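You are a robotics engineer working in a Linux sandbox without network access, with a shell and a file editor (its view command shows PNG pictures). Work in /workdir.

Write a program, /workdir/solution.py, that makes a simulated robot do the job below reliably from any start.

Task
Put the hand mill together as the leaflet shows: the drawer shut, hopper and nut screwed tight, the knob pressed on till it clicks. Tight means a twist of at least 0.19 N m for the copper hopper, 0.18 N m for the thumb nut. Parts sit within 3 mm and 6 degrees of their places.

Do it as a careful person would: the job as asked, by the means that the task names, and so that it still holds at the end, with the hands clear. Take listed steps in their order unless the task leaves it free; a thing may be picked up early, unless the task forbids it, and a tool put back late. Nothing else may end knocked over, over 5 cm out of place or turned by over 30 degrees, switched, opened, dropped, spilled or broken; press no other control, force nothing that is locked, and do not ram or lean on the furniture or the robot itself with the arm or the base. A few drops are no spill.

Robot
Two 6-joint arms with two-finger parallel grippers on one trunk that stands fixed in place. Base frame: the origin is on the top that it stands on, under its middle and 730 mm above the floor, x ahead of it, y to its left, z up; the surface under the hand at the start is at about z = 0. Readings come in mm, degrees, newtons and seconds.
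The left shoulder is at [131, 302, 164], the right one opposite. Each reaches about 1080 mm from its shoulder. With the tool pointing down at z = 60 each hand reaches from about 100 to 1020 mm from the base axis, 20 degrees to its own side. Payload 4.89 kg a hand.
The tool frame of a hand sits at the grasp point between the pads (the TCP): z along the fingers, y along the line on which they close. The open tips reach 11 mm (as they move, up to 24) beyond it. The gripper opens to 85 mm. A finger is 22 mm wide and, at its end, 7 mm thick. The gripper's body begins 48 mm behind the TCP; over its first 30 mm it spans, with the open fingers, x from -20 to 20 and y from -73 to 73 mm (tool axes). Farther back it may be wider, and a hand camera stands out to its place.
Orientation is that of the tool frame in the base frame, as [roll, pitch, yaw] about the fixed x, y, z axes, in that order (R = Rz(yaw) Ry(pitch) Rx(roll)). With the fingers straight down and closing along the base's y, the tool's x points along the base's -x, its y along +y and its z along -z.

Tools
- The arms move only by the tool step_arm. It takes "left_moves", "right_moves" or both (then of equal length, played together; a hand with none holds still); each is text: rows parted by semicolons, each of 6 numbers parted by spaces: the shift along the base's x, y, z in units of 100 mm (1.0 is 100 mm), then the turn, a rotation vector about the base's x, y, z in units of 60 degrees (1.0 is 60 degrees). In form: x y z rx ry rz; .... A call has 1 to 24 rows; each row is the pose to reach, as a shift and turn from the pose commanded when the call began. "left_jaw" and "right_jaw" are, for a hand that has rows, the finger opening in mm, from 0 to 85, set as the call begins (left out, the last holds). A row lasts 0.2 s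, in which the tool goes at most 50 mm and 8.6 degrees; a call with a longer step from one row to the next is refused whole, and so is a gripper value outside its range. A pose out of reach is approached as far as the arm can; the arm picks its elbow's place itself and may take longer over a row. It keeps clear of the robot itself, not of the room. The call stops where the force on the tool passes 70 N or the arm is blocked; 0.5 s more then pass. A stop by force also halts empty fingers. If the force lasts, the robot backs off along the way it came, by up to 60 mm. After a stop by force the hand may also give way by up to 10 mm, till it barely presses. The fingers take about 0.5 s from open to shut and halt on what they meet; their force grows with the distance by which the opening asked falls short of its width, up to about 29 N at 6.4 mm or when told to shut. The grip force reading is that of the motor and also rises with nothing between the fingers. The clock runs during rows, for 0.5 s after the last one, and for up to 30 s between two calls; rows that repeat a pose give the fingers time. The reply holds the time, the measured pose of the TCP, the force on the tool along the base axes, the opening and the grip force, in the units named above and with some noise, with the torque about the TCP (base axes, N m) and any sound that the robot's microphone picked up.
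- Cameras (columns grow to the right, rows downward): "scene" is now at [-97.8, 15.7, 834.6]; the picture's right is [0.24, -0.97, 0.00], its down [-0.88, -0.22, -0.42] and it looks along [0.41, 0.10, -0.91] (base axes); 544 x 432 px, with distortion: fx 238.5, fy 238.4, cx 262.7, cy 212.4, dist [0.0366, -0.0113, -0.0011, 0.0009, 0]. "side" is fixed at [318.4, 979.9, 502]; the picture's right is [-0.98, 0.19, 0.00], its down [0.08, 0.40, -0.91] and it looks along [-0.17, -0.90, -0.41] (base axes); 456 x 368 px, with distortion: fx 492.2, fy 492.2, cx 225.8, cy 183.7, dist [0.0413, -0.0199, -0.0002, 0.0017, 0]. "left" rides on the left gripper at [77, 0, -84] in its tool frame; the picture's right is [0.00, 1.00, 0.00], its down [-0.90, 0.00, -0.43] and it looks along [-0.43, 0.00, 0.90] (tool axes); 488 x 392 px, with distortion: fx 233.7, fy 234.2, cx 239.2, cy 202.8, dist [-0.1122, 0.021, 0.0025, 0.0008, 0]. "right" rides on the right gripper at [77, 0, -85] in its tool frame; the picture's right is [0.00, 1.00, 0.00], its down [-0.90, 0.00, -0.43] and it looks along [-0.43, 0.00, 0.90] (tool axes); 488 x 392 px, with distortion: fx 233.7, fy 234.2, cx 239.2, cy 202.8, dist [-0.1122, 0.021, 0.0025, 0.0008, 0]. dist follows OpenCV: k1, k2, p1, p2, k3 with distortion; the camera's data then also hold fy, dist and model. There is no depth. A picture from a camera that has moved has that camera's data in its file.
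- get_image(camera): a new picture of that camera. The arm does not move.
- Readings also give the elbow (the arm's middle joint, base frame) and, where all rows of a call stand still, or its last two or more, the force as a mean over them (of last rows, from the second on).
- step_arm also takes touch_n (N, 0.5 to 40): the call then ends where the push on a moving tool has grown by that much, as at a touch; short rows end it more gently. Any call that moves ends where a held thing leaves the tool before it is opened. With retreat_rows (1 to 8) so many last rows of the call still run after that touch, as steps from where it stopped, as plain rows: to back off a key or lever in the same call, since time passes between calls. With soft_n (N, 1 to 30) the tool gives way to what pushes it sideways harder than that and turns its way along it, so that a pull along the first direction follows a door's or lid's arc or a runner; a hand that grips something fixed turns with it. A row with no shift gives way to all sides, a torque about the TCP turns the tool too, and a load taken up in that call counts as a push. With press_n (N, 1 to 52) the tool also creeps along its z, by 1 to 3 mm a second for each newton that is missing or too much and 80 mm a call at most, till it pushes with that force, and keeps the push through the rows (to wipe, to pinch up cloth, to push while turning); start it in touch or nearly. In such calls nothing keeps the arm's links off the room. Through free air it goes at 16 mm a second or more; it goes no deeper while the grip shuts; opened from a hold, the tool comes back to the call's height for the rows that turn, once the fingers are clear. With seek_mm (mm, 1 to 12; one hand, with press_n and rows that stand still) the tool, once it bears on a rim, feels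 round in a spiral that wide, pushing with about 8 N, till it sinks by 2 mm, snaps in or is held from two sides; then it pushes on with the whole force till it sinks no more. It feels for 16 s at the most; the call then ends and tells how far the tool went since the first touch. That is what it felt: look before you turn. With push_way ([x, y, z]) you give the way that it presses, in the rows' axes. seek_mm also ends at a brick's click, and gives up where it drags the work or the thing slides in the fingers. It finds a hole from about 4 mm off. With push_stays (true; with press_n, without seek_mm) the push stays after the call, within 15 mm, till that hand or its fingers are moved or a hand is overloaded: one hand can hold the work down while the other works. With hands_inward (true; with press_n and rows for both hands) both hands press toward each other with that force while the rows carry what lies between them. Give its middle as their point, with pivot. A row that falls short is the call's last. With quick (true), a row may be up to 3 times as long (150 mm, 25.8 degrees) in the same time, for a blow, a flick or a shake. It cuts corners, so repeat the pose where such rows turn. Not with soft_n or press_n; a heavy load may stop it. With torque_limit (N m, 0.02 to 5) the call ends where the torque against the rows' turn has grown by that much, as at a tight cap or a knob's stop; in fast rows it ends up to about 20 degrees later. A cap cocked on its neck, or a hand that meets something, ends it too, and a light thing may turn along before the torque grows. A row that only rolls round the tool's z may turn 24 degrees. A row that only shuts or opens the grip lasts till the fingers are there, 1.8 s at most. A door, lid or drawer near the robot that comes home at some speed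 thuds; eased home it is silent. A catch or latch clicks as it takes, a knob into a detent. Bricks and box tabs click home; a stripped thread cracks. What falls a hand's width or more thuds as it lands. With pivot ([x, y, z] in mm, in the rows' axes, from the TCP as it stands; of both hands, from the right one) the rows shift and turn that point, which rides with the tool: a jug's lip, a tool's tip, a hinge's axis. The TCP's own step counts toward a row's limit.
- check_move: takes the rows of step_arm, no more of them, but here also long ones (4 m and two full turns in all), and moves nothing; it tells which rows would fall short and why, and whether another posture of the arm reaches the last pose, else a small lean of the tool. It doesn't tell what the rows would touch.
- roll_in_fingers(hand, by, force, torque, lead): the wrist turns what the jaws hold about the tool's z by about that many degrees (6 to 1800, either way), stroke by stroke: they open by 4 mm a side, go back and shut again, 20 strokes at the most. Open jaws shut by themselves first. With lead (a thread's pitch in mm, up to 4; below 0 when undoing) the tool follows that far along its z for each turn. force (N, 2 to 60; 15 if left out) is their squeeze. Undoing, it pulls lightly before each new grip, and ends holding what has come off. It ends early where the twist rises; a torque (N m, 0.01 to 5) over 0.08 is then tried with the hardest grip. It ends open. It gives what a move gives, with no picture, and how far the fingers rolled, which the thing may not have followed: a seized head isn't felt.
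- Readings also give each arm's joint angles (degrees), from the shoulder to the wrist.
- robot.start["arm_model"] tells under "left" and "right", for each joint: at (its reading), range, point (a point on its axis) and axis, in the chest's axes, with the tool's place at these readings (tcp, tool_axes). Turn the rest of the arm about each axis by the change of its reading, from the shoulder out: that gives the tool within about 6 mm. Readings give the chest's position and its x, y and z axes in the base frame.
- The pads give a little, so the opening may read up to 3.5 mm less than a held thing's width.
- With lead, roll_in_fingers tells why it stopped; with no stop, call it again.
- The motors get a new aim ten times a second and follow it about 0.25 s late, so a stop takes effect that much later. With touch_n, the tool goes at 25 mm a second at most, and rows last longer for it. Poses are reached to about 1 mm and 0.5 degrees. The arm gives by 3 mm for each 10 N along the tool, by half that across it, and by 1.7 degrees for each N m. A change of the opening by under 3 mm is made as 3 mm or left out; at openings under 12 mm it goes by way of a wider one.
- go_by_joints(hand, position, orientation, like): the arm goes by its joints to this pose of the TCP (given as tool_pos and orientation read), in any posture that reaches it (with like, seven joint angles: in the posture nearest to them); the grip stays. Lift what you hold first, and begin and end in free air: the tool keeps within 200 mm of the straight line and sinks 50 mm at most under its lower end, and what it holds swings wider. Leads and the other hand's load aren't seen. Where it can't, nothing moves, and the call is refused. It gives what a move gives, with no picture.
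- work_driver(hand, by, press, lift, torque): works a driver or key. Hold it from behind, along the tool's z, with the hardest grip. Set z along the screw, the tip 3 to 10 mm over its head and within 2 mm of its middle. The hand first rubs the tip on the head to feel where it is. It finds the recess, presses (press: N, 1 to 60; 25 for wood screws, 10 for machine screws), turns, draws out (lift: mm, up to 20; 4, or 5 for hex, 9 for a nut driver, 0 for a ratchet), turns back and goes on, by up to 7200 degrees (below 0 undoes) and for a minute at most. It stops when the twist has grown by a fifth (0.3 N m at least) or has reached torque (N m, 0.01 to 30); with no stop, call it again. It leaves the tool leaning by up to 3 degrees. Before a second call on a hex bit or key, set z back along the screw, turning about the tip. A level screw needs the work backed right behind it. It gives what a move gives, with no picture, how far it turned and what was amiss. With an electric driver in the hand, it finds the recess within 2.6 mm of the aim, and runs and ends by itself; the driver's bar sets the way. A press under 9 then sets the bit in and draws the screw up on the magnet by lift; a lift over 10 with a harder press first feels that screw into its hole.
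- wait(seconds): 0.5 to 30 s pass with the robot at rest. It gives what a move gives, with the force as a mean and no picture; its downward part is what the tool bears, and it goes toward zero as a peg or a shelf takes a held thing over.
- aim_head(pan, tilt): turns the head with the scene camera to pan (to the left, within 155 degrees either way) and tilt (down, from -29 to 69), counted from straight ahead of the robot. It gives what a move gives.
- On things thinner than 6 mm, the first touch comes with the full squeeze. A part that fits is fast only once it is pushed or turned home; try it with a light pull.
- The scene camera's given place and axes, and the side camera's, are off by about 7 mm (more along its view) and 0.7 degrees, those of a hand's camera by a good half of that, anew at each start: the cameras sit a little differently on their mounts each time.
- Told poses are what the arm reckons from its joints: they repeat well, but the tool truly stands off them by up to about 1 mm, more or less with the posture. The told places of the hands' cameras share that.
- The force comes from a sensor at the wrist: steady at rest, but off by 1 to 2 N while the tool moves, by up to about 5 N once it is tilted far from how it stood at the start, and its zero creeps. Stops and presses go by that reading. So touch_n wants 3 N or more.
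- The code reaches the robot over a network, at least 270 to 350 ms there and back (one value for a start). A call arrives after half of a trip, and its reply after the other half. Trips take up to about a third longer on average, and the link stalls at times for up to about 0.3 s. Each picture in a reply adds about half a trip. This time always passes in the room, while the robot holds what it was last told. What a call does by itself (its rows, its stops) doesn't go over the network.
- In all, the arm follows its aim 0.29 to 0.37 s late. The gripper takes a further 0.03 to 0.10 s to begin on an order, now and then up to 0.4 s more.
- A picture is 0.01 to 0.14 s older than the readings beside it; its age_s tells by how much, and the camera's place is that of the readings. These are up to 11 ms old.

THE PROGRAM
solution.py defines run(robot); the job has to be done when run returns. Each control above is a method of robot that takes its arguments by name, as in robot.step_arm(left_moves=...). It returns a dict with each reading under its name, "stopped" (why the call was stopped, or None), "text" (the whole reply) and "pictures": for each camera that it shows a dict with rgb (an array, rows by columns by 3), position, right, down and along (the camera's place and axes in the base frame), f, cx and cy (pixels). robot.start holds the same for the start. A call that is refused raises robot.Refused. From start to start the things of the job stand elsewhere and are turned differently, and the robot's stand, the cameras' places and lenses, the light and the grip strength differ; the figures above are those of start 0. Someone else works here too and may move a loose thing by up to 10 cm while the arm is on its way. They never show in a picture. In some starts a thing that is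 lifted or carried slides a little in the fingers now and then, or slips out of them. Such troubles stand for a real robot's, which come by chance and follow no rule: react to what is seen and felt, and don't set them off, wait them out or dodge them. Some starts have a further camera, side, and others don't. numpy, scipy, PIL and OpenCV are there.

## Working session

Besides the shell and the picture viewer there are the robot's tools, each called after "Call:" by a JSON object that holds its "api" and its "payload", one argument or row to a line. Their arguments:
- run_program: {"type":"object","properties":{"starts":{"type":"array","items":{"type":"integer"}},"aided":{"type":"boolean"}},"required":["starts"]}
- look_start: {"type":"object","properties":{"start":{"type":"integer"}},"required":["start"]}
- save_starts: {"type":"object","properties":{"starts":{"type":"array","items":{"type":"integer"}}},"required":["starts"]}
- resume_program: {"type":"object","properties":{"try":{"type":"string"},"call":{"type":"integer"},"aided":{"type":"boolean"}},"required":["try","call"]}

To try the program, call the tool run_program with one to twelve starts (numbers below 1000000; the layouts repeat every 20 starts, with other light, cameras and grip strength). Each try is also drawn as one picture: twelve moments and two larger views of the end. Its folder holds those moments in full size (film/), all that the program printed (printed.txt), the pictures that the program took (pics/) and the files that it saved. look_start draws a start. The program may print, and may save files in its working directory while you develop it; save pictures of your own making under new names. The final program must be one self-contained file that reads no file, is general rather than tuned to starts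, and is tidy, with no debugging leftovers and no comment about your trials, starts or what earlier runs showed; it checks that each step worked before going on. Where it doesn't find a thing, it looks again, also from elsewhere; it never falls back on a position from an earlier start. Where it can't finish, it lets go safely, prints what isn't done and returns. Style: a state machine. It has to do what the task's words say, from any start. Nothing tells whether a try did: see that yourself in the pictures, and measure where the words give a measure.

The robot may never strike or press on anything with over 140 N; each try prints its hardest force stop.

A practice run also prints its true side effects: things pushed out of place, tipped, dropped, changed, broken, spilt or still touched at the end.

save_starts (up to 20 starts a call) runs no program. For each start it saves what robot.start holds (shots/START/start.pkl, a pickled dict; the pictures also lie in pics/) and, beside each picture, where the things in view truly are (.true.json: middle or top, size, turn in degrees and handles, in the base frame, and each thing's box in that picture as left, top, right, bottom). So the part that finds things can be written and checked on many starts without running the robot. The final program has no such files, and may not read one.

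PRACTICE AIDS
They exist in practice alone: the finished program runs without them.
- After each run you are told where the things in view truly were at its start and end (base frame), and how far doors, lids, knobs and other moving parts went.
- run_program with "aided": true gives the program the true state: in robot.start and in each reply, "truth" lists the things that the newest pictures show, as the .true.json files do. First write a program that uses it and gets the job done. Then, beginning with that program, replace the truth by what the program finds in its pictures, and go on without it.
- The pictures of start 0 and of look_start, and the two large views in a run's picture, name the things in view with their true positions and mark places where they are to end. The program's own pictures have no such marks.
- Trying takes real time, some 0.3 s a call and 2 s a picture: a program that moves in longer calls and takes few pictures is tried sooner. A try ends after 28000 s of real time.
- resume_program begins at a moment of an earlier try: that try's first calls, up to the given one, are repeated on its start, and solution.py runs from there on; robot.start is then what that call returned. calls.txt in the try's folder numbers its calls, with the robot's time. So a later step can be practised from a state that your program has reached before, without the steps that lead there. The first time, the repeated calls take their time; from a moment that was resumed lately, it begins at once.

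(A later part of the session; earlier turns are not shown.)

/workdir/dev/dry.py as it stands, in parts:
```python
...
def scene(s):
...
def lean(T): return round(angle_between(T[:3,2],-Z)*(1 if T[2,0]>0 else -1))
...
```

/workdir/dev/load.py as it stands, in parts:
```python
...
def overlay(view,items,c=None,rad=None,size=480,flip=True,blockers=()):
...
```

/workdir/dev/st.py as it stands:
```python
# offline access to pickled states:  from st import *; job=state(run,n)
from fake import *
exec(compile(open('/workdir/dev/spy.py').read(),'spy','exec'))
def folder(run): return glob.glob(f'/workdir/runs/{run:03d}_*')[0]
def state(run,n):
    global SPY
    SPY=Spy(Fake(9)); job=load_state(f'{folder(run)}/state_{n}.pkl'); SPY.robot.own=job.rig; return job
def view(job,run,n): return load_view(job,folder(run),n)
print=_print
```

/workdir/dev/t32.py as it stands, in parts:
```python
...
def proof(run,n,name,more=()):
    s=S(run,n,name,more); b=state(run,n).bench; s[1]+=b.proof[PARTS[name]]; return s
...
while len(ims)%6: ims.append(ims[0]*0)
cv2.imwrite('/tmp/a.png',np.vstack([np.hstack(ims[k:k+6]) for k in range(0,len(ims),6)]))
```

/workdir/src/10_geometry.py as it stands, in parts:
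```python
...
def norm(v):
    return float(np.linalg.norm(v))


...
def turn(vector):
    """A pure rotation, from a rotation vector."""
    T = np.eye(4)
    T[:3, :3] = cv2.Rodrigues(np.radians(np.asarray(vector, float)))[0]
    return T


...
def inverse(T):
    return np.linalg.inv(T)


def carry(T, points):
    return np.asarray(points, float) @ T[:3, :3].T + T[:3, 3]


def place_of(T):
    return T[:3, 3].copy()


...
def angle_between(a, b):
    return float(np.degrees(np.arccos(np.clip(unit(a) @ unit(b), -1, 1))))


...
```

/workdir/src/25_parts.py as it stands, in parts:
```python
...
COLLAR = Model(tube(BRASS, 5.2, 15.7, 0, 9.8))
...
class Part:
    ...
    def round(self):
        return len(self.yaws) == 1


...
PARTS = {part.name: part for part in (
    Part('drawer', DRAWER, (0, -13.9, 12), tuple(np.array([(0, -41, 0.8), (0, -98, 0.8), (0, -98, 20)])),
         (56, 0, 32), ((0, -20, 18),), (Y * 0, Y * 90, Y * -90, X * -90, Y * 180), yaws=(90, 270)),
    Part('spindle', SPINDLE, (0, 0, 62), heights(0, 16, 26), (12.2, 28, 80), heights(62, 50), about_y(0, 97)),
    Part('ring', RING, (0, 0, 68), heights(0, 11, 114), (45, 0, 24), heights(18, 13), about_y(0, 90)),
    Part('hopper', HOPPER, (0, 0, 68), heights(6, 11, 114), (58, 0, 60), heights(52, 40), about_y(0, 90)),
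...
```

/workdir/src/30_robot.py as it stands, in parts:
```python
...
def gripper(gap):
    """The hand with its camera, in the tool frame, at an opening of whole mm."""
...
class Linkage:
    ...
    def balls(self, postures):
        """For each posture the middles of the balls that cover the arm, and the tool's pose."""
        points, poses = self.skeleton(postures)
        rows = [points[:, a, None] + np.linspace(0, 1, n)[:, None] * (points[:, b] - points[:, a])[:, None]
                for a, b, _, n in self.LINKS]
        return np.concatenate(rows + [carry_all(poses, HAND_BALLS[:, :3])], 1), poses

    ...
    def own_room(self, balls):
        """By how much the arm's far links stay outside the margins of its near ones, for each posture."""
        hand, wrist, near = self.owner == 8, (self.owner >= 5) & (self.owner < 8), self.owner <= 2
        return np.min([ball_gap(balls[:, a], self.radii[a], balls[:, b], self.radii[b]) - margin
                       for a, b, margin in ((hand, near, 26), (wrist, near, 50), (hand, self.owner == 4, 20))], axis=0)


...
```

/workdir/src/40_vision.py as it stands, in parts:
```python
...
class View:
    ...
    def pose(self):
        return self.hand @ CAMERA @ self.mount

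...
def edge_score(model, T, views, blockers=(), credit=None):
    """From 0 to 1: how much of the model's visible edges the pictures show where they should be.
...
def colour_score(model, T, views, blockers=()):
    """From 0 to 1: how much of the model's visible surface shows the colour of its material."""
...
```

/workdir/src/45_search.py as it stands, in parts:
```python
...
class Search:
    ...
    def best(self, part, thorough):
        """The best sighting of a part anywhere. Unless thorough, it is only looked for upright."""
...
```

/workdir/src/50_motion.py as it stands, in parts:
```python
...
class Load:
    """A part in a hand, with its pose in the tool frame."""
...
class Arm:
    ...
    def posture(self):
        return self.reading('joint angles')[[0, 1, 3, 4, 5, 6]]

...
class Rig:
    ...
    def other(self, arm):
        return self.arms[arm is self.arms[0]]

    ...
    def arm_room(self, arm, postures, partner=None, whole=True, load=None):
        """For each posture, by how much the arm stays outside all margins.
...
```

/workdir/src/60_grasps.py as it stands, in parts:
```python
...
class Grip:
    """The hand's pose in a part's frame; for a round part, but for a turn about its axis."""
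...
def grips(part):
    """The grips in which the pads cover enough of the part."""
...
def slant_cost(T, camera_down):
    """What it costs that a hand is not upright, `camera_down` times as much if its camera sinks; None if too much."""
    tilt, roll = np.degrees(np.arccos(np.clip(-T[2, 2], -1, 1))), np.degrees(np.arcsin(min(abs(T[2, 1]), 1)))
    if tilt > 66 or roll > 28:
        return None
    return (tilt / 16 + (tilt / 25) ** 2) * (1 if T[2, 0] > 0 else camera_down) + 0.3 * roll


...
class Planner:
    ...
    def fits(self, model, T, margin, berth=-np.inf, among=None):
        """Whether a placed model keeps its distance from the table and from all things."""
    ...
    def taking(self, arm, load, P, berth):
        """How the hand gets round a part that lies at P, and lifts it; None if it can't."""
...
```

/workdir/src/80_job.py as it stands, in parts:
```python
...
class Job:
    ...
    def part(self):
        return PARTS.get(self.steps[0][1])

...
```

```bash
cd /workdir; sed -n '112,117p' runs/041_start0/calls.txt; grep "#11[3-6]" runs/041_start0/log.txt | cut -c1-420; cd dev; cat > t33.py <<'EOF'
from st import *
import st
st.folder=folder=lambda run: f'/workdir/runs/{run}'
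R='041_start10'; job=state(R,216); b=job.bench
ims=[overlay(v,[(COLLAR,b.pose('collar'))],size=300,rad=40) for v in b.proof[PARTS['collar']][:3]+[view(job,R,218)]]
v=view(job,R,218); print(edge_score(COLLAR,b.pose('collar'),[v]),colour_score(COLLAR,b.pose('collar'),[v]))
cv2.imwrite('/tmp/a.png',np.hstack(ims))
R='041_start13'; job=state(R,312); L,Rr=job.rig.arms
print(Rr.posture,place_of(Rr.pose),L.posture,place_of(L.pose))
job=state(R,315); L,Rr=job.rig.arms; print(Rr.posture,place_of(Rr.pose),L.posture,L.pose); 
a=L.linkage.balls(L.posture)[0][0]; c=Rr.linkage.balls(Rr.posture)[0][0]
D=np.linalg.norm(a[:,None]-c,axis=2)-L.linkage.radii[:,None]-Rr.linkage.radii
i,j=np.unravel_index(D.argmin(),D.shape); print(D.min(),L.linkage.owner[i],Rr.linkage.owner[j],a[i],c[j], job.rig.arm_room(L,L.posture))
EOF
python3 t33.py
```

```text
112 265.1 s step_arm
113 267.4 s step_arm
114 270.5 s step_arm
115 272.1 s step_arm
116 274.1 s step_arm
117 277.7 s step_arm
    #113 take True gap 12.8
[SET spindle] #113 t 267 cpu 44
      #115 step_arm left {'touch_n': 6} at [317.3, 101.0, 164.6] F [-1.1, -0.2, 1.3]: stopped in row 2 (left hand): the force on the tool changed by as much | 
[RECOVER spindle] #115 t 272 cpu 44
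      #116 step_arm left {} at [348.7, 205.3, 142.3] F [-0.2, -0.8, 0.9]: stopped in row 5 (left hand): the held thing left the tool; the comman | stopped in row 5 (left hand): the held thing left the tool; the commanded pose is now the measured one
[FIND spindle] #116 t 274 cpu 44
0.4965047007740307 0.06443254675274733
[-10.4 -19.1  94.9  75.9  90.1 -10.5] [ 420.3 -350.3  420. ] [68.9 44.2 54.  97.3 84.9 79.8] [ 195.6 -364.3  169.8]
[-10.4 -19.1  94.9  75.9  90.1 -10.5] [ 420.3 -350.3  420. ] [65.8 37.6 27.4 31.5 67.3 98.3] [[  -0.7    -0.45   -0.56   88.  ]
 [  -0.68    0.67    0.31 -197.6 ]
 [   0.24    0.59   -0.77  424.7 ]
 [   0.      0.      0.      1.  ]]
34.81136720929945 8 2 [ 104.35 -225.13  394.35] [  16.41 -271.73  364.83] [12.81]
```

View /tmp/a.png

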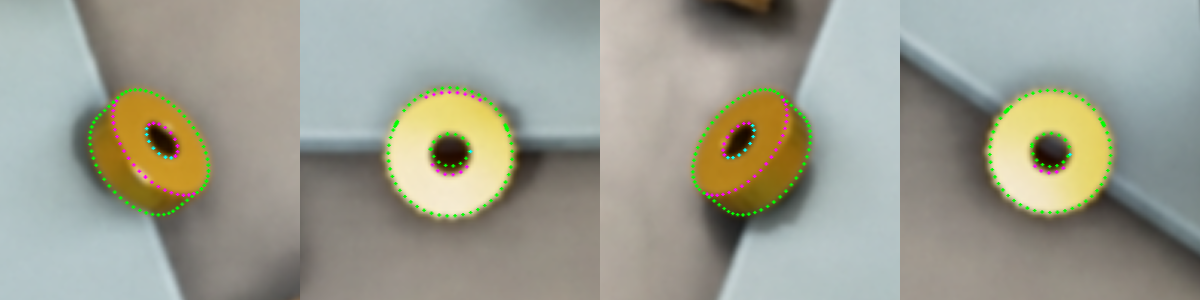

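```bash
cd /workdir/dev; sed -i 's|^def folder(run): .*|def folder(run): return glob.glob(f"/workdir/runs/{run:03d}_*")[0] if isinstance(run,int) else "/workdir/runs/0"+run.replace("/","_start")|' st.py; cat > why.py <<'EOF'
from dry import *
from st import *
import collections
def why(job,name,step=15):
    rig,b,pl=job.rig,job.bench,job.planner; part=PARTS[name]; P=b.pose(name); pl.near={name}
    print(name,place_of(P),'tilt %.0f'%angle_between(P[:3,2],Z))
    for arm in rig.arms:
        C=collections.Counter(); best=[]
        for g in grips(part)[::2]:
            for spin in range(0,360 if part.round else 1,step):
                T=P@turn(Z*spin)@g.pose
                if slant_cost(T,1) is None: continue
                q=arm.linkage.posture(T)
                if q is None: C['noik']+=1; continue
                H=gripper(round(g.width+14))
                if carry(T,H.hull)[:,2].min()<1.2: C['table']+=1; continue
                bad=[n for n in rig.things if not pl.fits(H,T,1.2,2.5,among=[n])]
                if bad: C['hand:'+bad[0]]+=1; continue
                room=rig.arm_room(arm,q,rig.other(arm).waiting,False)[0]
                if room<0:
                    own=arm.linkage.own_room(arm.linkage.balls(q)[0])[0]
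                    C['own' if own<0 else 'room']+=1; best.append((round(room),round(own),lean(T))); continue
                t=pl.taking(arm,Load(part,inverse(g.pose)),P@turn(Z*spin),2.5)
                C['ok' if t else 'wayout']+=1
        print(' ',arm.name,dict(C),sorted(best)[::-1][:4])
Grip.width=property(lambda g: W)
if __name__=='__main__':
    W=26; why(state('41/13',312),'nut')
    why(scene('start27'),'nut')
    W=32; why(scene('start14'),'collar')
    W=22; why(scene('start14'),'crank'); why(state('41/0',361),'crank')
EOF
export OMP_NUM_THREADS=1 OPENBLAS_NUM_THREADS=1; time python3 why.py
```

```text
Traceback (most recent call last):
  File "/workdir/dev/why.py", line 28, in <module>
    W=26; why(state('41/13',312),'nut')
          ~~~^^^^^^^^^^^^^^^^^^^^^^^^^^
  File "/workdir/dev/why.py", line 5, in why
    rig,b,pl=job.rig,job.bench,job.planner; part=PARTS[name]; P=b.pose(name); pl.near={name}
                                                                ~~~~~~^^^^^^
  File "/workdir/src/55_bench.py", line 42, in pose
    return self.rig.things[name][1]
           ~~~~~~~~~~~~~~~^^^^^^
KeyError: 'nut'

real	0m0.422s
user	0m0.390s
sys	0m0.032s
```

```bash
cd /workdir/dev; sed -i "s/'41\/13',312/'41\/13',301/; s/'41\/0',361/'41\/0',354/" why.py; export OMP_NUM_THREADS=1 OPENBLAS_NUM_THREADS=1; time python3 why.py; python3 - <<'EOF'
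from st import *
job=state('41/13',301); a=job.rig.arms[1]; L=a.linkage; print(L.base,L.offsets,L.upper,L.fore,L.wrist,L.hand,L.limits.tolist())
print(job.rig.bounds)
EOF
```

```text
nut [ 155.95 -372.1    -0.  ] tilt 0
  left {'table': 411, 'noik': 144, 'hand:board': 33, 'room': 34, 'hand:brush': 2} [(-36, 106, 10), (-36, 93, -10), (-37, 93, -10), (-41, 111, -10)]
  right {'noik': 489, 'table': 135} []
nut [ 116.14 -243.21   11.96] tilt 0
  left {'table': 41, 'noik': 52, 'hand:board': 422, 'room': 101, 'hand:brush': 4, 'own': 4} [(-58, 96, -10), (-58, 17, -50), (-60, 110, -10), (-60, 109, 10)]
  right {'noik': 383, 'table': 14, 'hand:board': 212, 'own': 13, 'hand:brush': 2} [(-14, -3, -10), (-21, 0, -10), (-21, -21, 10), (-21, -21, -10)]
collar [ 269.21 -361.09    9.72] tilt 45
  left {'table': 118, 'hand:board': 36, 'noik': 114} []
  right {'table': 139, 'noik': 101, 'hand:board': 20, 'own': 8} [(-8, -8, 65), (-13, -13, -45), (-16, -16, -35), (-18, -18, -25)]
crank [ 395.84 -158.4    -0.  ] tilt 0
  left {'table': 42, 'hand:board': 5, 'noik': 4} []
  right {'table': 46, 'hand:board': 5} []
crank [446.4  196.79   0.05] tilt 0
  left {'table': 46, 'hand:board': 5} []
  right {'noik': 8, 'table': 38, 'hand:board': 5} []
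[  59.9 -420.   164. ] [ 137.99 -131.06    0.15  127.06] 425.0627195147291 392.03467811513303 100.05241126529634 242.05244647655957 [[-170.0, 170.0], [-95.0, 112.0], [2.0, 164.0], [-66.0, 273.0], [-170.0, 170.0], [-175.0, 175.0]]
[[-1000.    -696.71     0.  ]
 [  657.45   633.29  1100.  ]]
real	0m4.093s
user	0m4.001s
sys	0m0.088s
```

```bash
cd /workdir; grep -n "band\|\.yaws\|\.holds\|\.round\b\|rests" src/*.py | grep -v "^src/25" | cut -c1-170
```

```text
src/40_vision.py:103:        spacing = float(np.sqrt(2) ** np.round(2 * np.log2(max(2.2 * pixel, model.radius / fineness))))
src/45_search.py:83:        spin = turn(Z * (bearing(up) - 180) * part.round)
src/45_search.py:84:        flat = min((carry(spin, turn(rest)[2, :3]) for rest in part.rests), key=lambda v: angle_between(v, up))
src/45_search.py:137:    count = 1 if part.round and norm(rest) % 180 == 0 else round(min(part.model.radius * 0.7, 36))
src/45_search.py:142:    """Its rests, and for a round part also aslant against something."""
src/45_search.py:143:    return part.rests + (Y * 40,) * part.round
src/45_search.py:231:    def at(self, part, place, rests, enough=1.0):
src/45_search.py:232:        """The best sighting of a part that covers this place, trying the rests until a score is enough."""
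src/45_search.py:235:        for rest in rests:
src/45_search.py:245:        tries = [(place, part.rests[:1]) for place in self.spots(part, top - 6, 4)] if top > 100 else []
src/45_search.py:246:        rests = ways_to_lie(part) if thorough else part.rests[:1]
src/45_search.py:247:        for place, rests in tries + [(place, rests) for place in self.spots(part, 10, 5 if thorough else 2)]:
src/45_search.py:248:            best = best_of([best, self.at(part, place, rests, self.PLAIN)])
src/50_motion.py:62:            if self.load and ('left the tool' in reply['text'] or self.gap < self.load.part.band[0] - 6):
src/60_grasps.py:15:    width, low, high = part.band
src/60_grasps.py:18:            enumerate(part.holds), part.yaws, range(-180, 180, 10), (12, 8, 4, 1, -2, -5)):
src/60_grasps.py:155:    def free_goals(self, part, rests, near):
src/60_grasps.py:156:        """Ways to set a part down in these rests, at roomy places on the board."""
src/60_grasps.py:169:                for rest, yaw in itertools.product(rests, range(0, 360, 30)):
src/60_grasps.py:184:        hand = np.vstack([gripper(round(part.band[0] + more)).hull[more % 3::23] for more in (0, self.RELEASE)])
src/60_grasps.py:197:        width, without = part.band[0], {part.name: None}
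src/60_grasps.py:209:        part, width = load.part, load.part.band[0]
src/60_grasps.py:239:        starts = [P @ turn(Z * spin) for spin in range(0, 360 if part.round else 1, 15)]
src/60_grasps.py:274:        lying = tuple(sign * rest for rest in part.rests[1:2] for sign in (1, -1))
src/60_grasps.py:275:        for thing, rests in ([(other, other.rests[:1]) for other in in_path] + [(part, part.rests[:1]), (part, lying)]
src/60_grasps.py:276:                             + [(other, other.rests[:1]) for other in beside]):
src/60_grasps.py:277:            goals = self.free_goals(thing, rests, bench.middle(thing.name))
src/60_grasps.py:299:        place, gap = place_of(self.bench.entry(nut)[0]) + 2.5 * Z, nut.band[0] + 10
src/70_hands.py:43:        arm.stay(2, jaw=part.band[0] + Planner.RELEASE)
src/70_hands.py:61:        if not -4 < arm.gap - part.band[0] < 2.5:
src/70_hands.py:215:                return self.planner.upright_over(place, part.band[0] + 10, yaws, [earlier.arm] if earlier else arms)
src/70_hands.py:221:        stance = self.begin(self.over(part, bite, arms), part.band[0] + Planner.RELEASE, part)
src/70_hands.py:227:        arm.stay(2, jaw=part.band[0] + Planner.RELEASE)
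src/70_hands.py:315:    return frame(place_of(T), T[:3, 2], like[:3, 0]) if part.round else T
src/80_job.py:173:                self.hands.set_aside(arm, self.planner.free_goals(part, part.rests[:2], place_of(arm.pose)))
```

```bash
cd /workdir; wc -l src/*; cat src/25_parts*
```

```text
    98 src/10_geometry.py
     5 src/15_stuff.py
   201 src/20_shapes.py
    75 src/25_parts.py
   148 src/30_robot.py
   247 src/40_vision.py
   262 src/45_search.py
   267 src/50_motion.py
   302 src/55_bench.py
   321 src/60_grasps.py
   315 src/70_hands.py
   231 src/80_job.py
  2472 total
# ======================================================================================
# The things on the table. A part's frame has its origin under its axis, and z up as in the mill.
# ======================================================================================

BOARD_TOP = 12.0
BOARD = Model(Box(BLUE, (-130, 130), (-310, 310), (0, BOARD_TOP)))
LEAFLET = Model(Box(PAPER, (0, 2), (-210, 210), (0, 297), shift(0, 0, 6) @ turn(30 * Y)))   # origin: under its foot
EASEL = Model(Box(PAPER, (0, 120), (-210, 210), (-8, 299), shift(0, 0, 6) @ turn(30 * Y)))   # with what props it up

SOCKET = np.array([66.0, -30.0, 12.0])
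STAND = Model(Box(BLACK, (-79, 79), (-99, 69), (0, 12)), Box(WALNUT, (-49.4, 49.4), (-49.6, 51.3), (46.3, 61.7)),
              Box(WALNUT, (-47.7, -29.3), (-49.8, 49.8), (12, 46.3)),
              Box(WALNUT, (29.3, 47.7), (-49.8, 49.8), (12, 46.3)),
              Box(WALNUT, (-29.3, 29.3), (45, 49.8), (12, 46.3)),
              tube(BLACK, 16.5, 31.8, 61.7, 68), tube(BRASS, 23, 26, 68, 75.5),
              tube(BLACK, 7.75, 11.4, 0, 21, shift(SOCKET)))
DRAWER = Model(Box(BEECH, (-27.9, -25), (-36, 53.9), (0, 32)), Box(BEECH, (25, 27.9), (-36, 53.9), (0, 32)),
               Box(BEECH, (-25, 25), (51.2, 53.9), (0, 32)), Box(BEECH, (-25, 25), (-36, 51.2), (0, 3)),
               Box(BEECH, (-30.6, 30.6), (-41.6, -36), (0, 34.7)),
               Lathe(BRASS, [(0, 0), (4, 0), (4, 5.7), (8.2, 5.7), (8.2, 19), (0, 19)], shift(0, -41.6, 19) @ turn(90 * X)))
SPINDLE = Model(Lathe(STEEL, [(0, 0), (15.8, 0), (15.8, 5), (6.1, 26.5), (6.1, 80.5), (4.1, 80.5), (4.1, 98),
                              (2.9, 98), (2.9, 110), (0, 110)]))
RING = Model(tube(CERAMIC, 16.9, 22.45, 0, 23.4))
HOPPER = Model(tube(COPPER, 26.4, 28.85, 0, 59.4))
LID = Model(Lathe(WALNUT, [(6.5, 0), (25.8, 0), (25.8, 6), (28.6, 6), (28.6, 17.7), (6.5, 17.7)]))
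COLLAR = Model(tube(BRASS, 5.2, 15.7, 0, 9.8))
CRANK_PIN = np.array([78.0, 0.0, 9.0])
CRANK = Model(Box(RED, (-10.9, 10.9), (-10.9, 10.9), (0, 9)), Box(BLACK, (-3.6, 3.6), (-3.6, 3.6), (-0.05, 9.05)),
              Box(RED, (10.9, 86.6), (-6.9, 6.9), (1, 8.5)), rod(STEEL, 2.6, -0.5, 12, shift(CRANK_PIN)))
NUT = Model(Lathe(BRASS, [(0, 11), (3.3, 11), (3.3, 0), (12.9, 0), (12.9, 11.8), (10.9, 14.4), (6, 16.3), (0, 17)]))
KNOB = Model(Lathe(BEECH, [(0, 13), (3.3, 13), (3.3, 0), (10.8, 0), (10.8, 13), (13.6, 16.7), (14, 26.7), (7, 31.2),
                           (0, 32)]))
BRUSH = Model(rod(BEECH, 6.8, 0, 49.7), rod(STEEL, 6.9, 49.7, 57.8),
              Lathe(BRISTLE, [(0, 57.8), (6.85, 57.8), (9.1, 74.8), (0, 74.8)]))


@dataclass(frozen=True, eq=False)
class Part:
    name: str
    model: Model
    seat: tuple        # where it belongs, in the stand's frame
    entry: tuple       # from the seat to where it is let go, to the mouth of its fit, and to free air
    band: tuple        # the pads meet it at this width, between these heights
    holds: tuple       # points of its middle plane to take it by
    rests: tuple       # the turns in which it can lie on a flat top, upright first
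    yaws: tuple = (0,)   # the hand's turns in which it is gripped; a round part needs but one
    blind: bool = False  # only a blind hole tells its underside from its top

    @property
    def round(self):
        return len(self.yaws) == 1


def about_y(*angles):
    return tuple(Y * angle for angle in angles)


def heights(*zs):
    return tuple(Z * z for z in zs)


# In the order of the leaflet.
PARTS = {part.name: part for part in (
    Part('drawer', DRAWER, (0, -13.9, 12), tuple(np.array([(0, -41, 0.8), (0, -98, 0.8), (0, -98, 20)])),
         (56, 0, 32), ((0, -20, 18),), (Y * 0, Y * 90, Y * -90, X * -90, Y * 180), yaws=(90, 270)),
    Part('spindle', SPINDLE, (0, 0, 62), heights(0, 16, 26), (12.2, 28, 80), heights(62, 50), about_y(0, 97)),
    Part('ring', RING, (0, 0, 68), heights(0, 11, 114), (45, 0, 24), heights(18, 13), about_y(0, 90)),
    Part('hopper', HOPPER, (0, 0, 68), heights(6, 11, 114), (58, 0, 60), heights(52, 40), about_y(0, 90)),
    Part('lid', LID, (0, 0, 122), heights(0, 52, 62), (57.6, 6, 17.8), heights(13), about_y(0, 90, 180)),
    Part('collar', COLLAR, (0, 0, 142), heights(0, 32, 42), (31.8, 0, 9.5), heights(5.5), about_y(0, 90)),
    Part('crank', CRANK, (0, 0, 151.5), heights(0, 23, 33), (22, 0, 9), heights(5.5),
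         (X * 0, X * 90, X * -90, X * 180), yaws=(0, 180)),
    Part('nut', NUT, (0, 0, 160.5), heights(6, 14, 30), (26, 0, 13), heights(7), about_y(0, 90, 180), blind=True),
    Part('knob', KNOB, (CRANK_PIN[0], 0, 160.5), heights(0, 15, 32), (28, 17, 27), heights(22), about_y(0, 81, 180)),
    Part('brush', BRUSH, tuple(SOCKET), heights(0, 24, 34), (13.8, 0, 57), heights(44, 36), about_y(0, 88)))}
```

```bash
cd /workdir; cat src/60_grasps*
```

```text
# ======================================================================================
# Planning: how a part can be taken where it lies, and set down where it is wanted.
# ======================================================================================

@dataclass(frozen=True, eq=False)
class Grip:
    """The hand's pose in a part's frame; for a round part, but for a turn about its axis."""
    pose: np.ndarray
    cost: float


@functools.cache
def grips(part):
    """The grips in which the pads cover enough of the part."""
    width, low, high = part.band
    tip, found = fingertip(width), []
    for (rank, hold), yaw, lean, bite in itertools.product(
            enumerate(part.holds), part.yaws, range(-180, 180, 10), (12, 8, 4, 1, -2, -5)):
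        pose = pointing(hold, yaw, lean) @ shift(0, 0, bite - tip)
        line = carry(inverse(pose), np.linspace((0, hold[1], low), (0, hold[1], high), 41))
        covered = ((abs(line[:, 0]) < 11) & (line[:, 2] < tip) & (line[:, 2] > tip - PAD_LENGTH)).mean()
        share = min(covered * (high - low) / min(high - low, 18), 1)
        if share > 0.5 and distance(gripper(int(width) + 12), pose, part.model, np.eye(4), reach=3) > 2:
            found.append(Grip(pose, 2 * rank + 15 * (1 - share) + 0.1 * (12 - bite)))
    return found


@dataclass
class Goal:
    """Where a part is to go: its poses where it is let go, at the mouth of its fit, and in free air."""
    path: list
    cost: float = 0.0
    spin: float = None   # its turn in the seat; None for a place on the table


@dataclass
class Taking:
    arm: Arm
    load: Load
    opening: float
    clear: np.ndarray    # the hand's poses: in free air before the grip,
    pose: np.ndarray     # at the grip,
    lifted: np.ndarray   # and in free air after it
    aside: list = None   # the goals on the table, if the part is not bound for its seat


@dataclass
class Stance:
    """A stroke of an empty hand, and the pose in free air from which it begins."""
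    arm: Arm
    stroke: list
    clear: np.ndarray
    choice: object = None


def slant_cost(T, camera_down):
    """What it costs that a hand is not upright, `camera_down` times as much if its camera sinks; None if too much."""
    tilt, roll = np.degrees(np.arccos(np.clip(-T[2, 2], -1, 1))), np.degrees(np.arcsin(min(abs(T[2, 1]), 1)))
    if tilt > 66 or roll > 28:
        return None
    return (tilt / 16 + (tilt / 25) ** 2) * (1 if T[2, 0] > 0 else camera_down) + 0.3 * roll


def upward(T):
    """The ways in which a hand may lift its load, best first."""
    return Z, unit(Z - T[:3, 2]), -T[:3, 2]


def sampled(poses, step=12.0):
    """A path through these poses in short steps."""
    return [blend(A, B, share) for A, B in zip(poses, poses[1:])
            for share in np.linspace(0, 1, int(max(apart(A, B)) / step) + 2)[:-1]] + [poses[-1]]


def swept_hand(gap):
    """The space that a hand at this opening sweeps as it rolls."""
    hull = gripper(gap).hull
    levels = np.linspace(hull[:, 2].min(), hull[:, 2].max(), 17)
    radii = [np.hypot(*hull[abs(hull[:, 2] - z) < 8, :2].T).max() for z in levels]
    return Model(Lathe(BLACK, [(0, levels[0])] + list(zip(radii, levels)) + [(0, levels[-1])]))


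class Planner:
    RELEASE = 14   # by how much the fingers open to let go
    BERTH = 2.5    # the least distance of a hand from things that it has no business with

    def __init__(self, bench):
        self.bench, self.rig = bench, bench.rig
        self.near = set()   # the loose things that the hand has business with
        self.whim = 0.0     # how much chance adds to costs, so that what failed is next tried otherwise

    def cheapest_first(self, offers):
        """Sorts tuples that begin with a cost."""
        return sorted(offers, key=lambda offer: offer[0] + self.whim * self.rig.chance.random())

    def reachable(self, arm, T, whole=False, load=None):
        posture = arm.linkage.posture(T)
        return posture is not None and self.rig.arm_room(arm, posture, self.rig.other(arm).waiting, whole, load)[0] >= 0

    def fits(self, model, T, margin, berth=-np.inf, among=None):
        """Whether a placed model keeps its distance from the table and from all things."""
        near = {'board', 'stand', *self.bench.seated, *self.near}
        for name in self.rig.things if among is None else among:
            least = margin if name in near else max(margin, berth)
            if distance(model, T, *self.rig.things[name], reach=max(least, 0) + 0.1) < least:
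                return False
        return carry(T, model.hull)[:, 2].min() >= margin

    def hand_fits(self, arm, T, gap, margin=1.2):
        return self.fits(gripper(round(gap)), T, margin, self.BERTH) and self.reachable(arm, T)

    def way_out(self, arm, T, gap, load=None, least=50.0, ways=None):
        """A pose in free air that a straight line from T leads to; None if there is none."""
        back, y, start = -T[:3, 2], T[:3, 1], arm.linkage.posture(T)
        for way in () if start is None else ways or (unit(back + 0.5 * (Z - y * y[2])), back, Z):
            for length in np.arange(10.0, 230.0, 12.0):
                pose = shift(way * length) @ T
                if (not self.hand_fits(arm, pose, gap, min(length / 10, 4))
                        or abs(arm.linkage.posture(pose) - start).max() > 60
                        or load and not self.fits(load.part.model, pose @ load.hold, -2.5)):
                    break
                if length >= least and self.reachable(arm, pose, whole=True, load=load):
                    return pose
        return None

    def stroke_fits(self, arm, stroke, gap):
        postures = [arm.linkage.posture(T) for T in stroke]
        return (all(q is not None for q in postures) and abs(np.diff(postures, axis=0)).max(initial=0) < 40
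                and all(self.hand_fits(arm, T, gap) for T in stroke))

    def stance(self, choices, gap, arms=None):
        """The easiest of these (cost, stroke, choice) for an empty hand at this opening; None if none goes."""
        offers = [(cost + max(strains), Stance(arm, stroke, None, choice))
                  for cost, stroke, choice in choices for arm in arms or self.rig.arms
                  for strains in [[arm.strain(T) for T in (stroke[0], stroke[-1])]] if None not in strains]
        for _, stance in self.cheapest_first(offers):
            arm, stroke = stance.arm, stance.stroke
            if self.stroke_fits(arm, stroke, gap) and self.way_out(arm, stroke[-1], gap) is not None:
                stance.clear = self.way_out(arm, stroke[0], gap, least=65)
                if stance.clear is not None:
                    return stance
        return None

    # ---- Goals ----

    def seat_goals(self, part, favourite=None):
        """A part's ways into its seat. Spins far from a favourite one cost more."""
        if part.name == 'drawer':
            return [Goal(self.bench.entry(part), 0.0, 0.0)]
        first = 0.0 if favourite is None else favourite
        costs = {'crank': lambda off: abs(wrapped(off)) / 3, 'knob': lambda off: abs(wrapped(off, 180)) / 15}
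        return [Goal(self.bench.entry(part, first + off), costs.get(part.name, lambda off: 0)(off), first + off)
                for off in range(0, 360, 15)]

    def free_goals(self, part, rests, near):
        """Ways to set a part down in these rests, at roomy places on the board."""
        places = carry(self.bench.pose('board'), [(x, y, BOARD_TOP) for x in range(-80, 81, 20) for y in range(-260, 261, 20)])
        drawer = PARTS['drawer']
        taken = self.bench.others('board', part.name)
        taken += [(drawer.model, T) for T in self.bench.entry(drawer) if 'drawer' not in self.bench.seated]
        room = np.min([model.gap(carry(inverse(T), places + Z * height))
                       for model, T in taken for height in (10, 40)], axis=0) - part.model.radius
        worth = np.where(room > 12, np.minimum(room, 75) - np.linalg.norm(places - near, axis=1) / 15, -np.inf)
        goals = []
        for rank in range(4):
            if np.isfinite(worth.max()):
                place = places[worth.argmax()]
                worth[np.linalg.norm(places - place, axis=1) < 70] = -np.inf
                for rest, yaw in itertools.product(rests, range(0, 360, 30)):
                    R = turn(Z * yaw) @ turn(rest)
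                    T = shift(place - carry(R, part.model.middle) * (1, 1, 0) - Z * carry(R, part.model.hull)[:, 2].min()) @ R
                    goals.append(Goal([shift(0, 0, up) @ T for up in (0, 6, 25)], 2 * rank))
        return goals

    # ---- Moves ----

    def ranked(self, arm, part, options, camera_down):
        """Of (cost, hand poses, item), the items that a quick test doesn't rule out, cheapest first."""
        options = [(cost + slant, poses, item) for cost, poses, item in options
                   if (slant := slant_cost(poses[0], camera_down)) is not None]
        if not options:
            return []
        poses = np.array([poses for _, poses, _ in options])
        hand = np.vstack([gripper(round(part.band[0] + more)).hull[more % 3::23] for more in (0, self.RELEASE)])
        points = carry_all(poses.reshape(-1, 4, 4), hand).reshape(len(options), -1, 3)
        free = points[..., 2].min(1) > 1
        for name, (model, T) in self.rig.things.items():
            if name != part.name and free.any():
                free[free] = model.gap_within(carry(inverse(T), points[free]), 1).min(1) >= 1
        found = [(cost + strain, item) for cost, poses, item in itertools.compress(options, free)
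                 if (strain := arm.strain(poses[0])) is not None and all(self.reachable(arm, T) for T in poses)]
        return [item for _, item in self.cheapest_first(found)]

    def taking(self, arm, load, P, berth):
        """How the hand gets round a part that lies at P, and lifts it; None if it can't."""
        part, T = load.part, P @ inverse(load.hold)
        width, without = part.band[0], {part.name: None}
        for opening in (width + 22, width + self.RELEASE):
            if self.fits(gripper(round(opening)), T, 1.2, berth):
                with self.rig.supposing(**without):
                    lifted = self.way_out(arm, T, width, load, ways=upward(T)) if self.hand_fits(arm, T, width) else None
                clear = None if lifted is None else self.way_out(arm, T, opening, least=70)
                if clear is not None:
                    return Taking(arm, load, opening, clear, T, lifted)
        return None

    def giving(self, arm, load, goal):
        """The pose in free air from which the hand can bring its load to a goal and leave; None if none."""
        part, width = load.part, load.part.band[0]
        stroke = sampled([T @ inverse(load.hold) for T in goal.path])
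        with self.rig.supposing(**{part.name: None}):
            loose = [name for name in self.rig.things if name not in ('board', 'stand', *self.bench.seated)]
            if not (self.stroke_fits(arm, stroke, width)
                    and all(self.fits(part.model, shift(0, 0, 3) @ T @ load.hold, 2.5, among=loose) for T in stroke)):
                return None
            clear = self.way_out(arm, stroke[-1], width, load, least=0, ways=upward(stroke[-1]))
        with self.rig.supposing(**{part.name: (part.model, goal.path[0])}):
            gap = width + self.RELEASE
            if clear is not None and self.hand_fits(arm, stroke[0], gap) and self.way_out(arm, stroke[0], gap) is not None:
                return clear
        return None

    def goals_for(self, arm, load, goals):
        options = [(goal.cost, [T @ inverse(load.hold) for T in goal.path[::2]], goal) for goal in goals]
        return self.ranked(arm, load.part, options, camera_down=2.0)

    def placing(self, arm, load, goals):
        """The cheapest goal to which the hand can bring its load, with the pose to begin from; None if none."""
        self.near = {load.part.name}
        for goal in self.goals_for(arm, load, goals)[:12]:
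            clear = self.giving(arm, load, goal)
            if clear is not None:
                return goal, clear
        return None

    def move(self, part, goals):
        """The cheapest way to take a part such that it can be brought to one of the goals; None if none."""
        P, self.near = self.bench.pose(part.name), {part.name}
        starts = [P @ turn(Z * spin) for spin in range(0, 360 if part.round else 1, 15)]
        offers, cramped = [], None
        for grip in grips(part):
            takes, gives = ([cost for T in poses if (cost := slant_cost(T @ grip.pose, down)) is not None]
                            for poses, down in ((starts, 1.0), ([goal.path[0] for goal in goals[::5]], 2.0)))
            if takes and gives:
                offers += [(grip.cost + min(takes) + min(gives) + max(P[1, 3] * arm.side + 50, 0) / 40, arm, grip)
                           for arm in self.rig.arms]
        for cost, arm, grip in self.cheapest_first(offers):
            if cramped and cost > cramped[0] + 3:
                break
            load = Load(part, inverse(grip.pose))
            spins = self.ranked(arm, part, [(0, [S @ grip.pose], S) for S in starts], camera_down=1.0)
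            if not spins or not self.placing(arm, load, goals):
                continue
            roomy = next(filter(None, (self.taking(arm, load, S, berth=6.0) for S in spins[:10])), None)
            if roomy:
                return roomy
            narrow = cramped or next(filter(None, (self.taking(arm, load, S, self.BERTH) for S in spins[:10])), None)
            cramped = cramped or narrow and (cost, narrow)
        return cramped and cramped[1]

    def next_move(self, part, favourite=None):
        """Take a part for its seat if that can be done; else first set it, or what is in its way, aside."""
        bench = self.bench
        path = sampled(bench.entry(part), 25)
        loose = [other for other in PARTS.values()
                 if other is not part and other.name in self.rig.things and other.name not in bench.seated]
        to_path, to_part = ({other: min(distance(part.model, T, *self.rig.things[other.name], reach=80) for T in poses)
                             for other in loose} for poses in (path, [bench.pose(part.name)]))
        in_path = [other for other in loose if to_path[other] < 4]
        taking = None if in_path else self.move(part, self.seat_goals(part, favourite))
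        if taking:
            return taking
        beside = sorted((other for other in loose if to_path[other] < 30 or to_part[other] < 70), key=to_part.get)
        lying = tuple(sign * rest for rest in part.rests[1:2] for sign in (1, -1))
        for thing, rests in ([(other, other.rests[:1]) for other in in_path] + [(part, part.rests[:1]), (part, lying)]
                             + [(other, other.rests[:1]) for other in beside]):
            goals = self.free_goals(thing, rests, bench.middle(thing.name))
            taking = self.move(thing, goals)
            if taking:
                taking.aside = goals
                return taking
        return None

    # ---- Work with empty hands; strokes are planned on the mill as it stands ----

    def upright_over(self, place, gap, yaws=range(0, 360, 15), arms=None):
        """A stance with the fingers straight down and their tips at a place."""
        return self.stance([(0, [pointing(place + Z * fingertip(gap), yaw)], yaw) for yaw in yaws], gap, arms)

    def fork(self, direction, radius, lean, side):
        """The hand's pose with its fingers on both sides of the crank's arm, leaning outward."""
        out = heading(direction)
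        pose = frame(out * radius + Z * 151, -out * np.sin(np.radians(lean)) - Z * np.cos(np.radians(lean)), out * side)
        return self.bench.pose('stand') @ pose @ shift(0, 0, 7 - fingertip(14))

    def holding(self, direction):
        """Stances to hold the crank still with one hand while the other rolls the nut; None if there are none."""
        nut, rig = PARTS['nut'], self.rig
        place, gap = place_of(self.bench.entry(nut)[0]) + 2.5 * Z, nut.band[0] + 10
        sweep = {'sweep': (swept_hand(gap), pointing(place + Z * (fingertip(gap) - 3)))}
        for lean, holder in itertools.product((60, 68, 54), rig.nearer_first(place + 200 * self.outward(direction))):
            pose, roller = self.fork(direction, 58, lean, -1), rig.other(holder)
            with rig.supposing(crank=None):
                hold = self.stance([(0, [pose], lean)], 34, [holder])
            if hold and distance(gripper(18), pose, *sweep['sweep']) > 9:
                with holder.stationed(pose), rig.supposing(holder=(gripper(18), pose), nut=None):
                    roll = self.upright_over(place, gap, arms=[roller])
                if roll:
                    return hold, roll
        return None

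    def outward(self, direction):
        return self.bench.pose('stand')[:3, :3] @ heading(direction)

    def direction_to_hold(self):
        """A direction of the crank, in the stand's frame, in which it can be held even if it is a little off."""
        yaw = bearing(self.bench.pose('stand')[:3, 0])
        for slack, wanted in itertools.product((8, 0), (60, -60, 75, -75, 45, -45, 90, -90, 30, -30, 110, -110, 0)):
            if all(self.holding(wanted - yaw + off) for off in {-slack, slack}):
                return wanted - yaw
        return None
```

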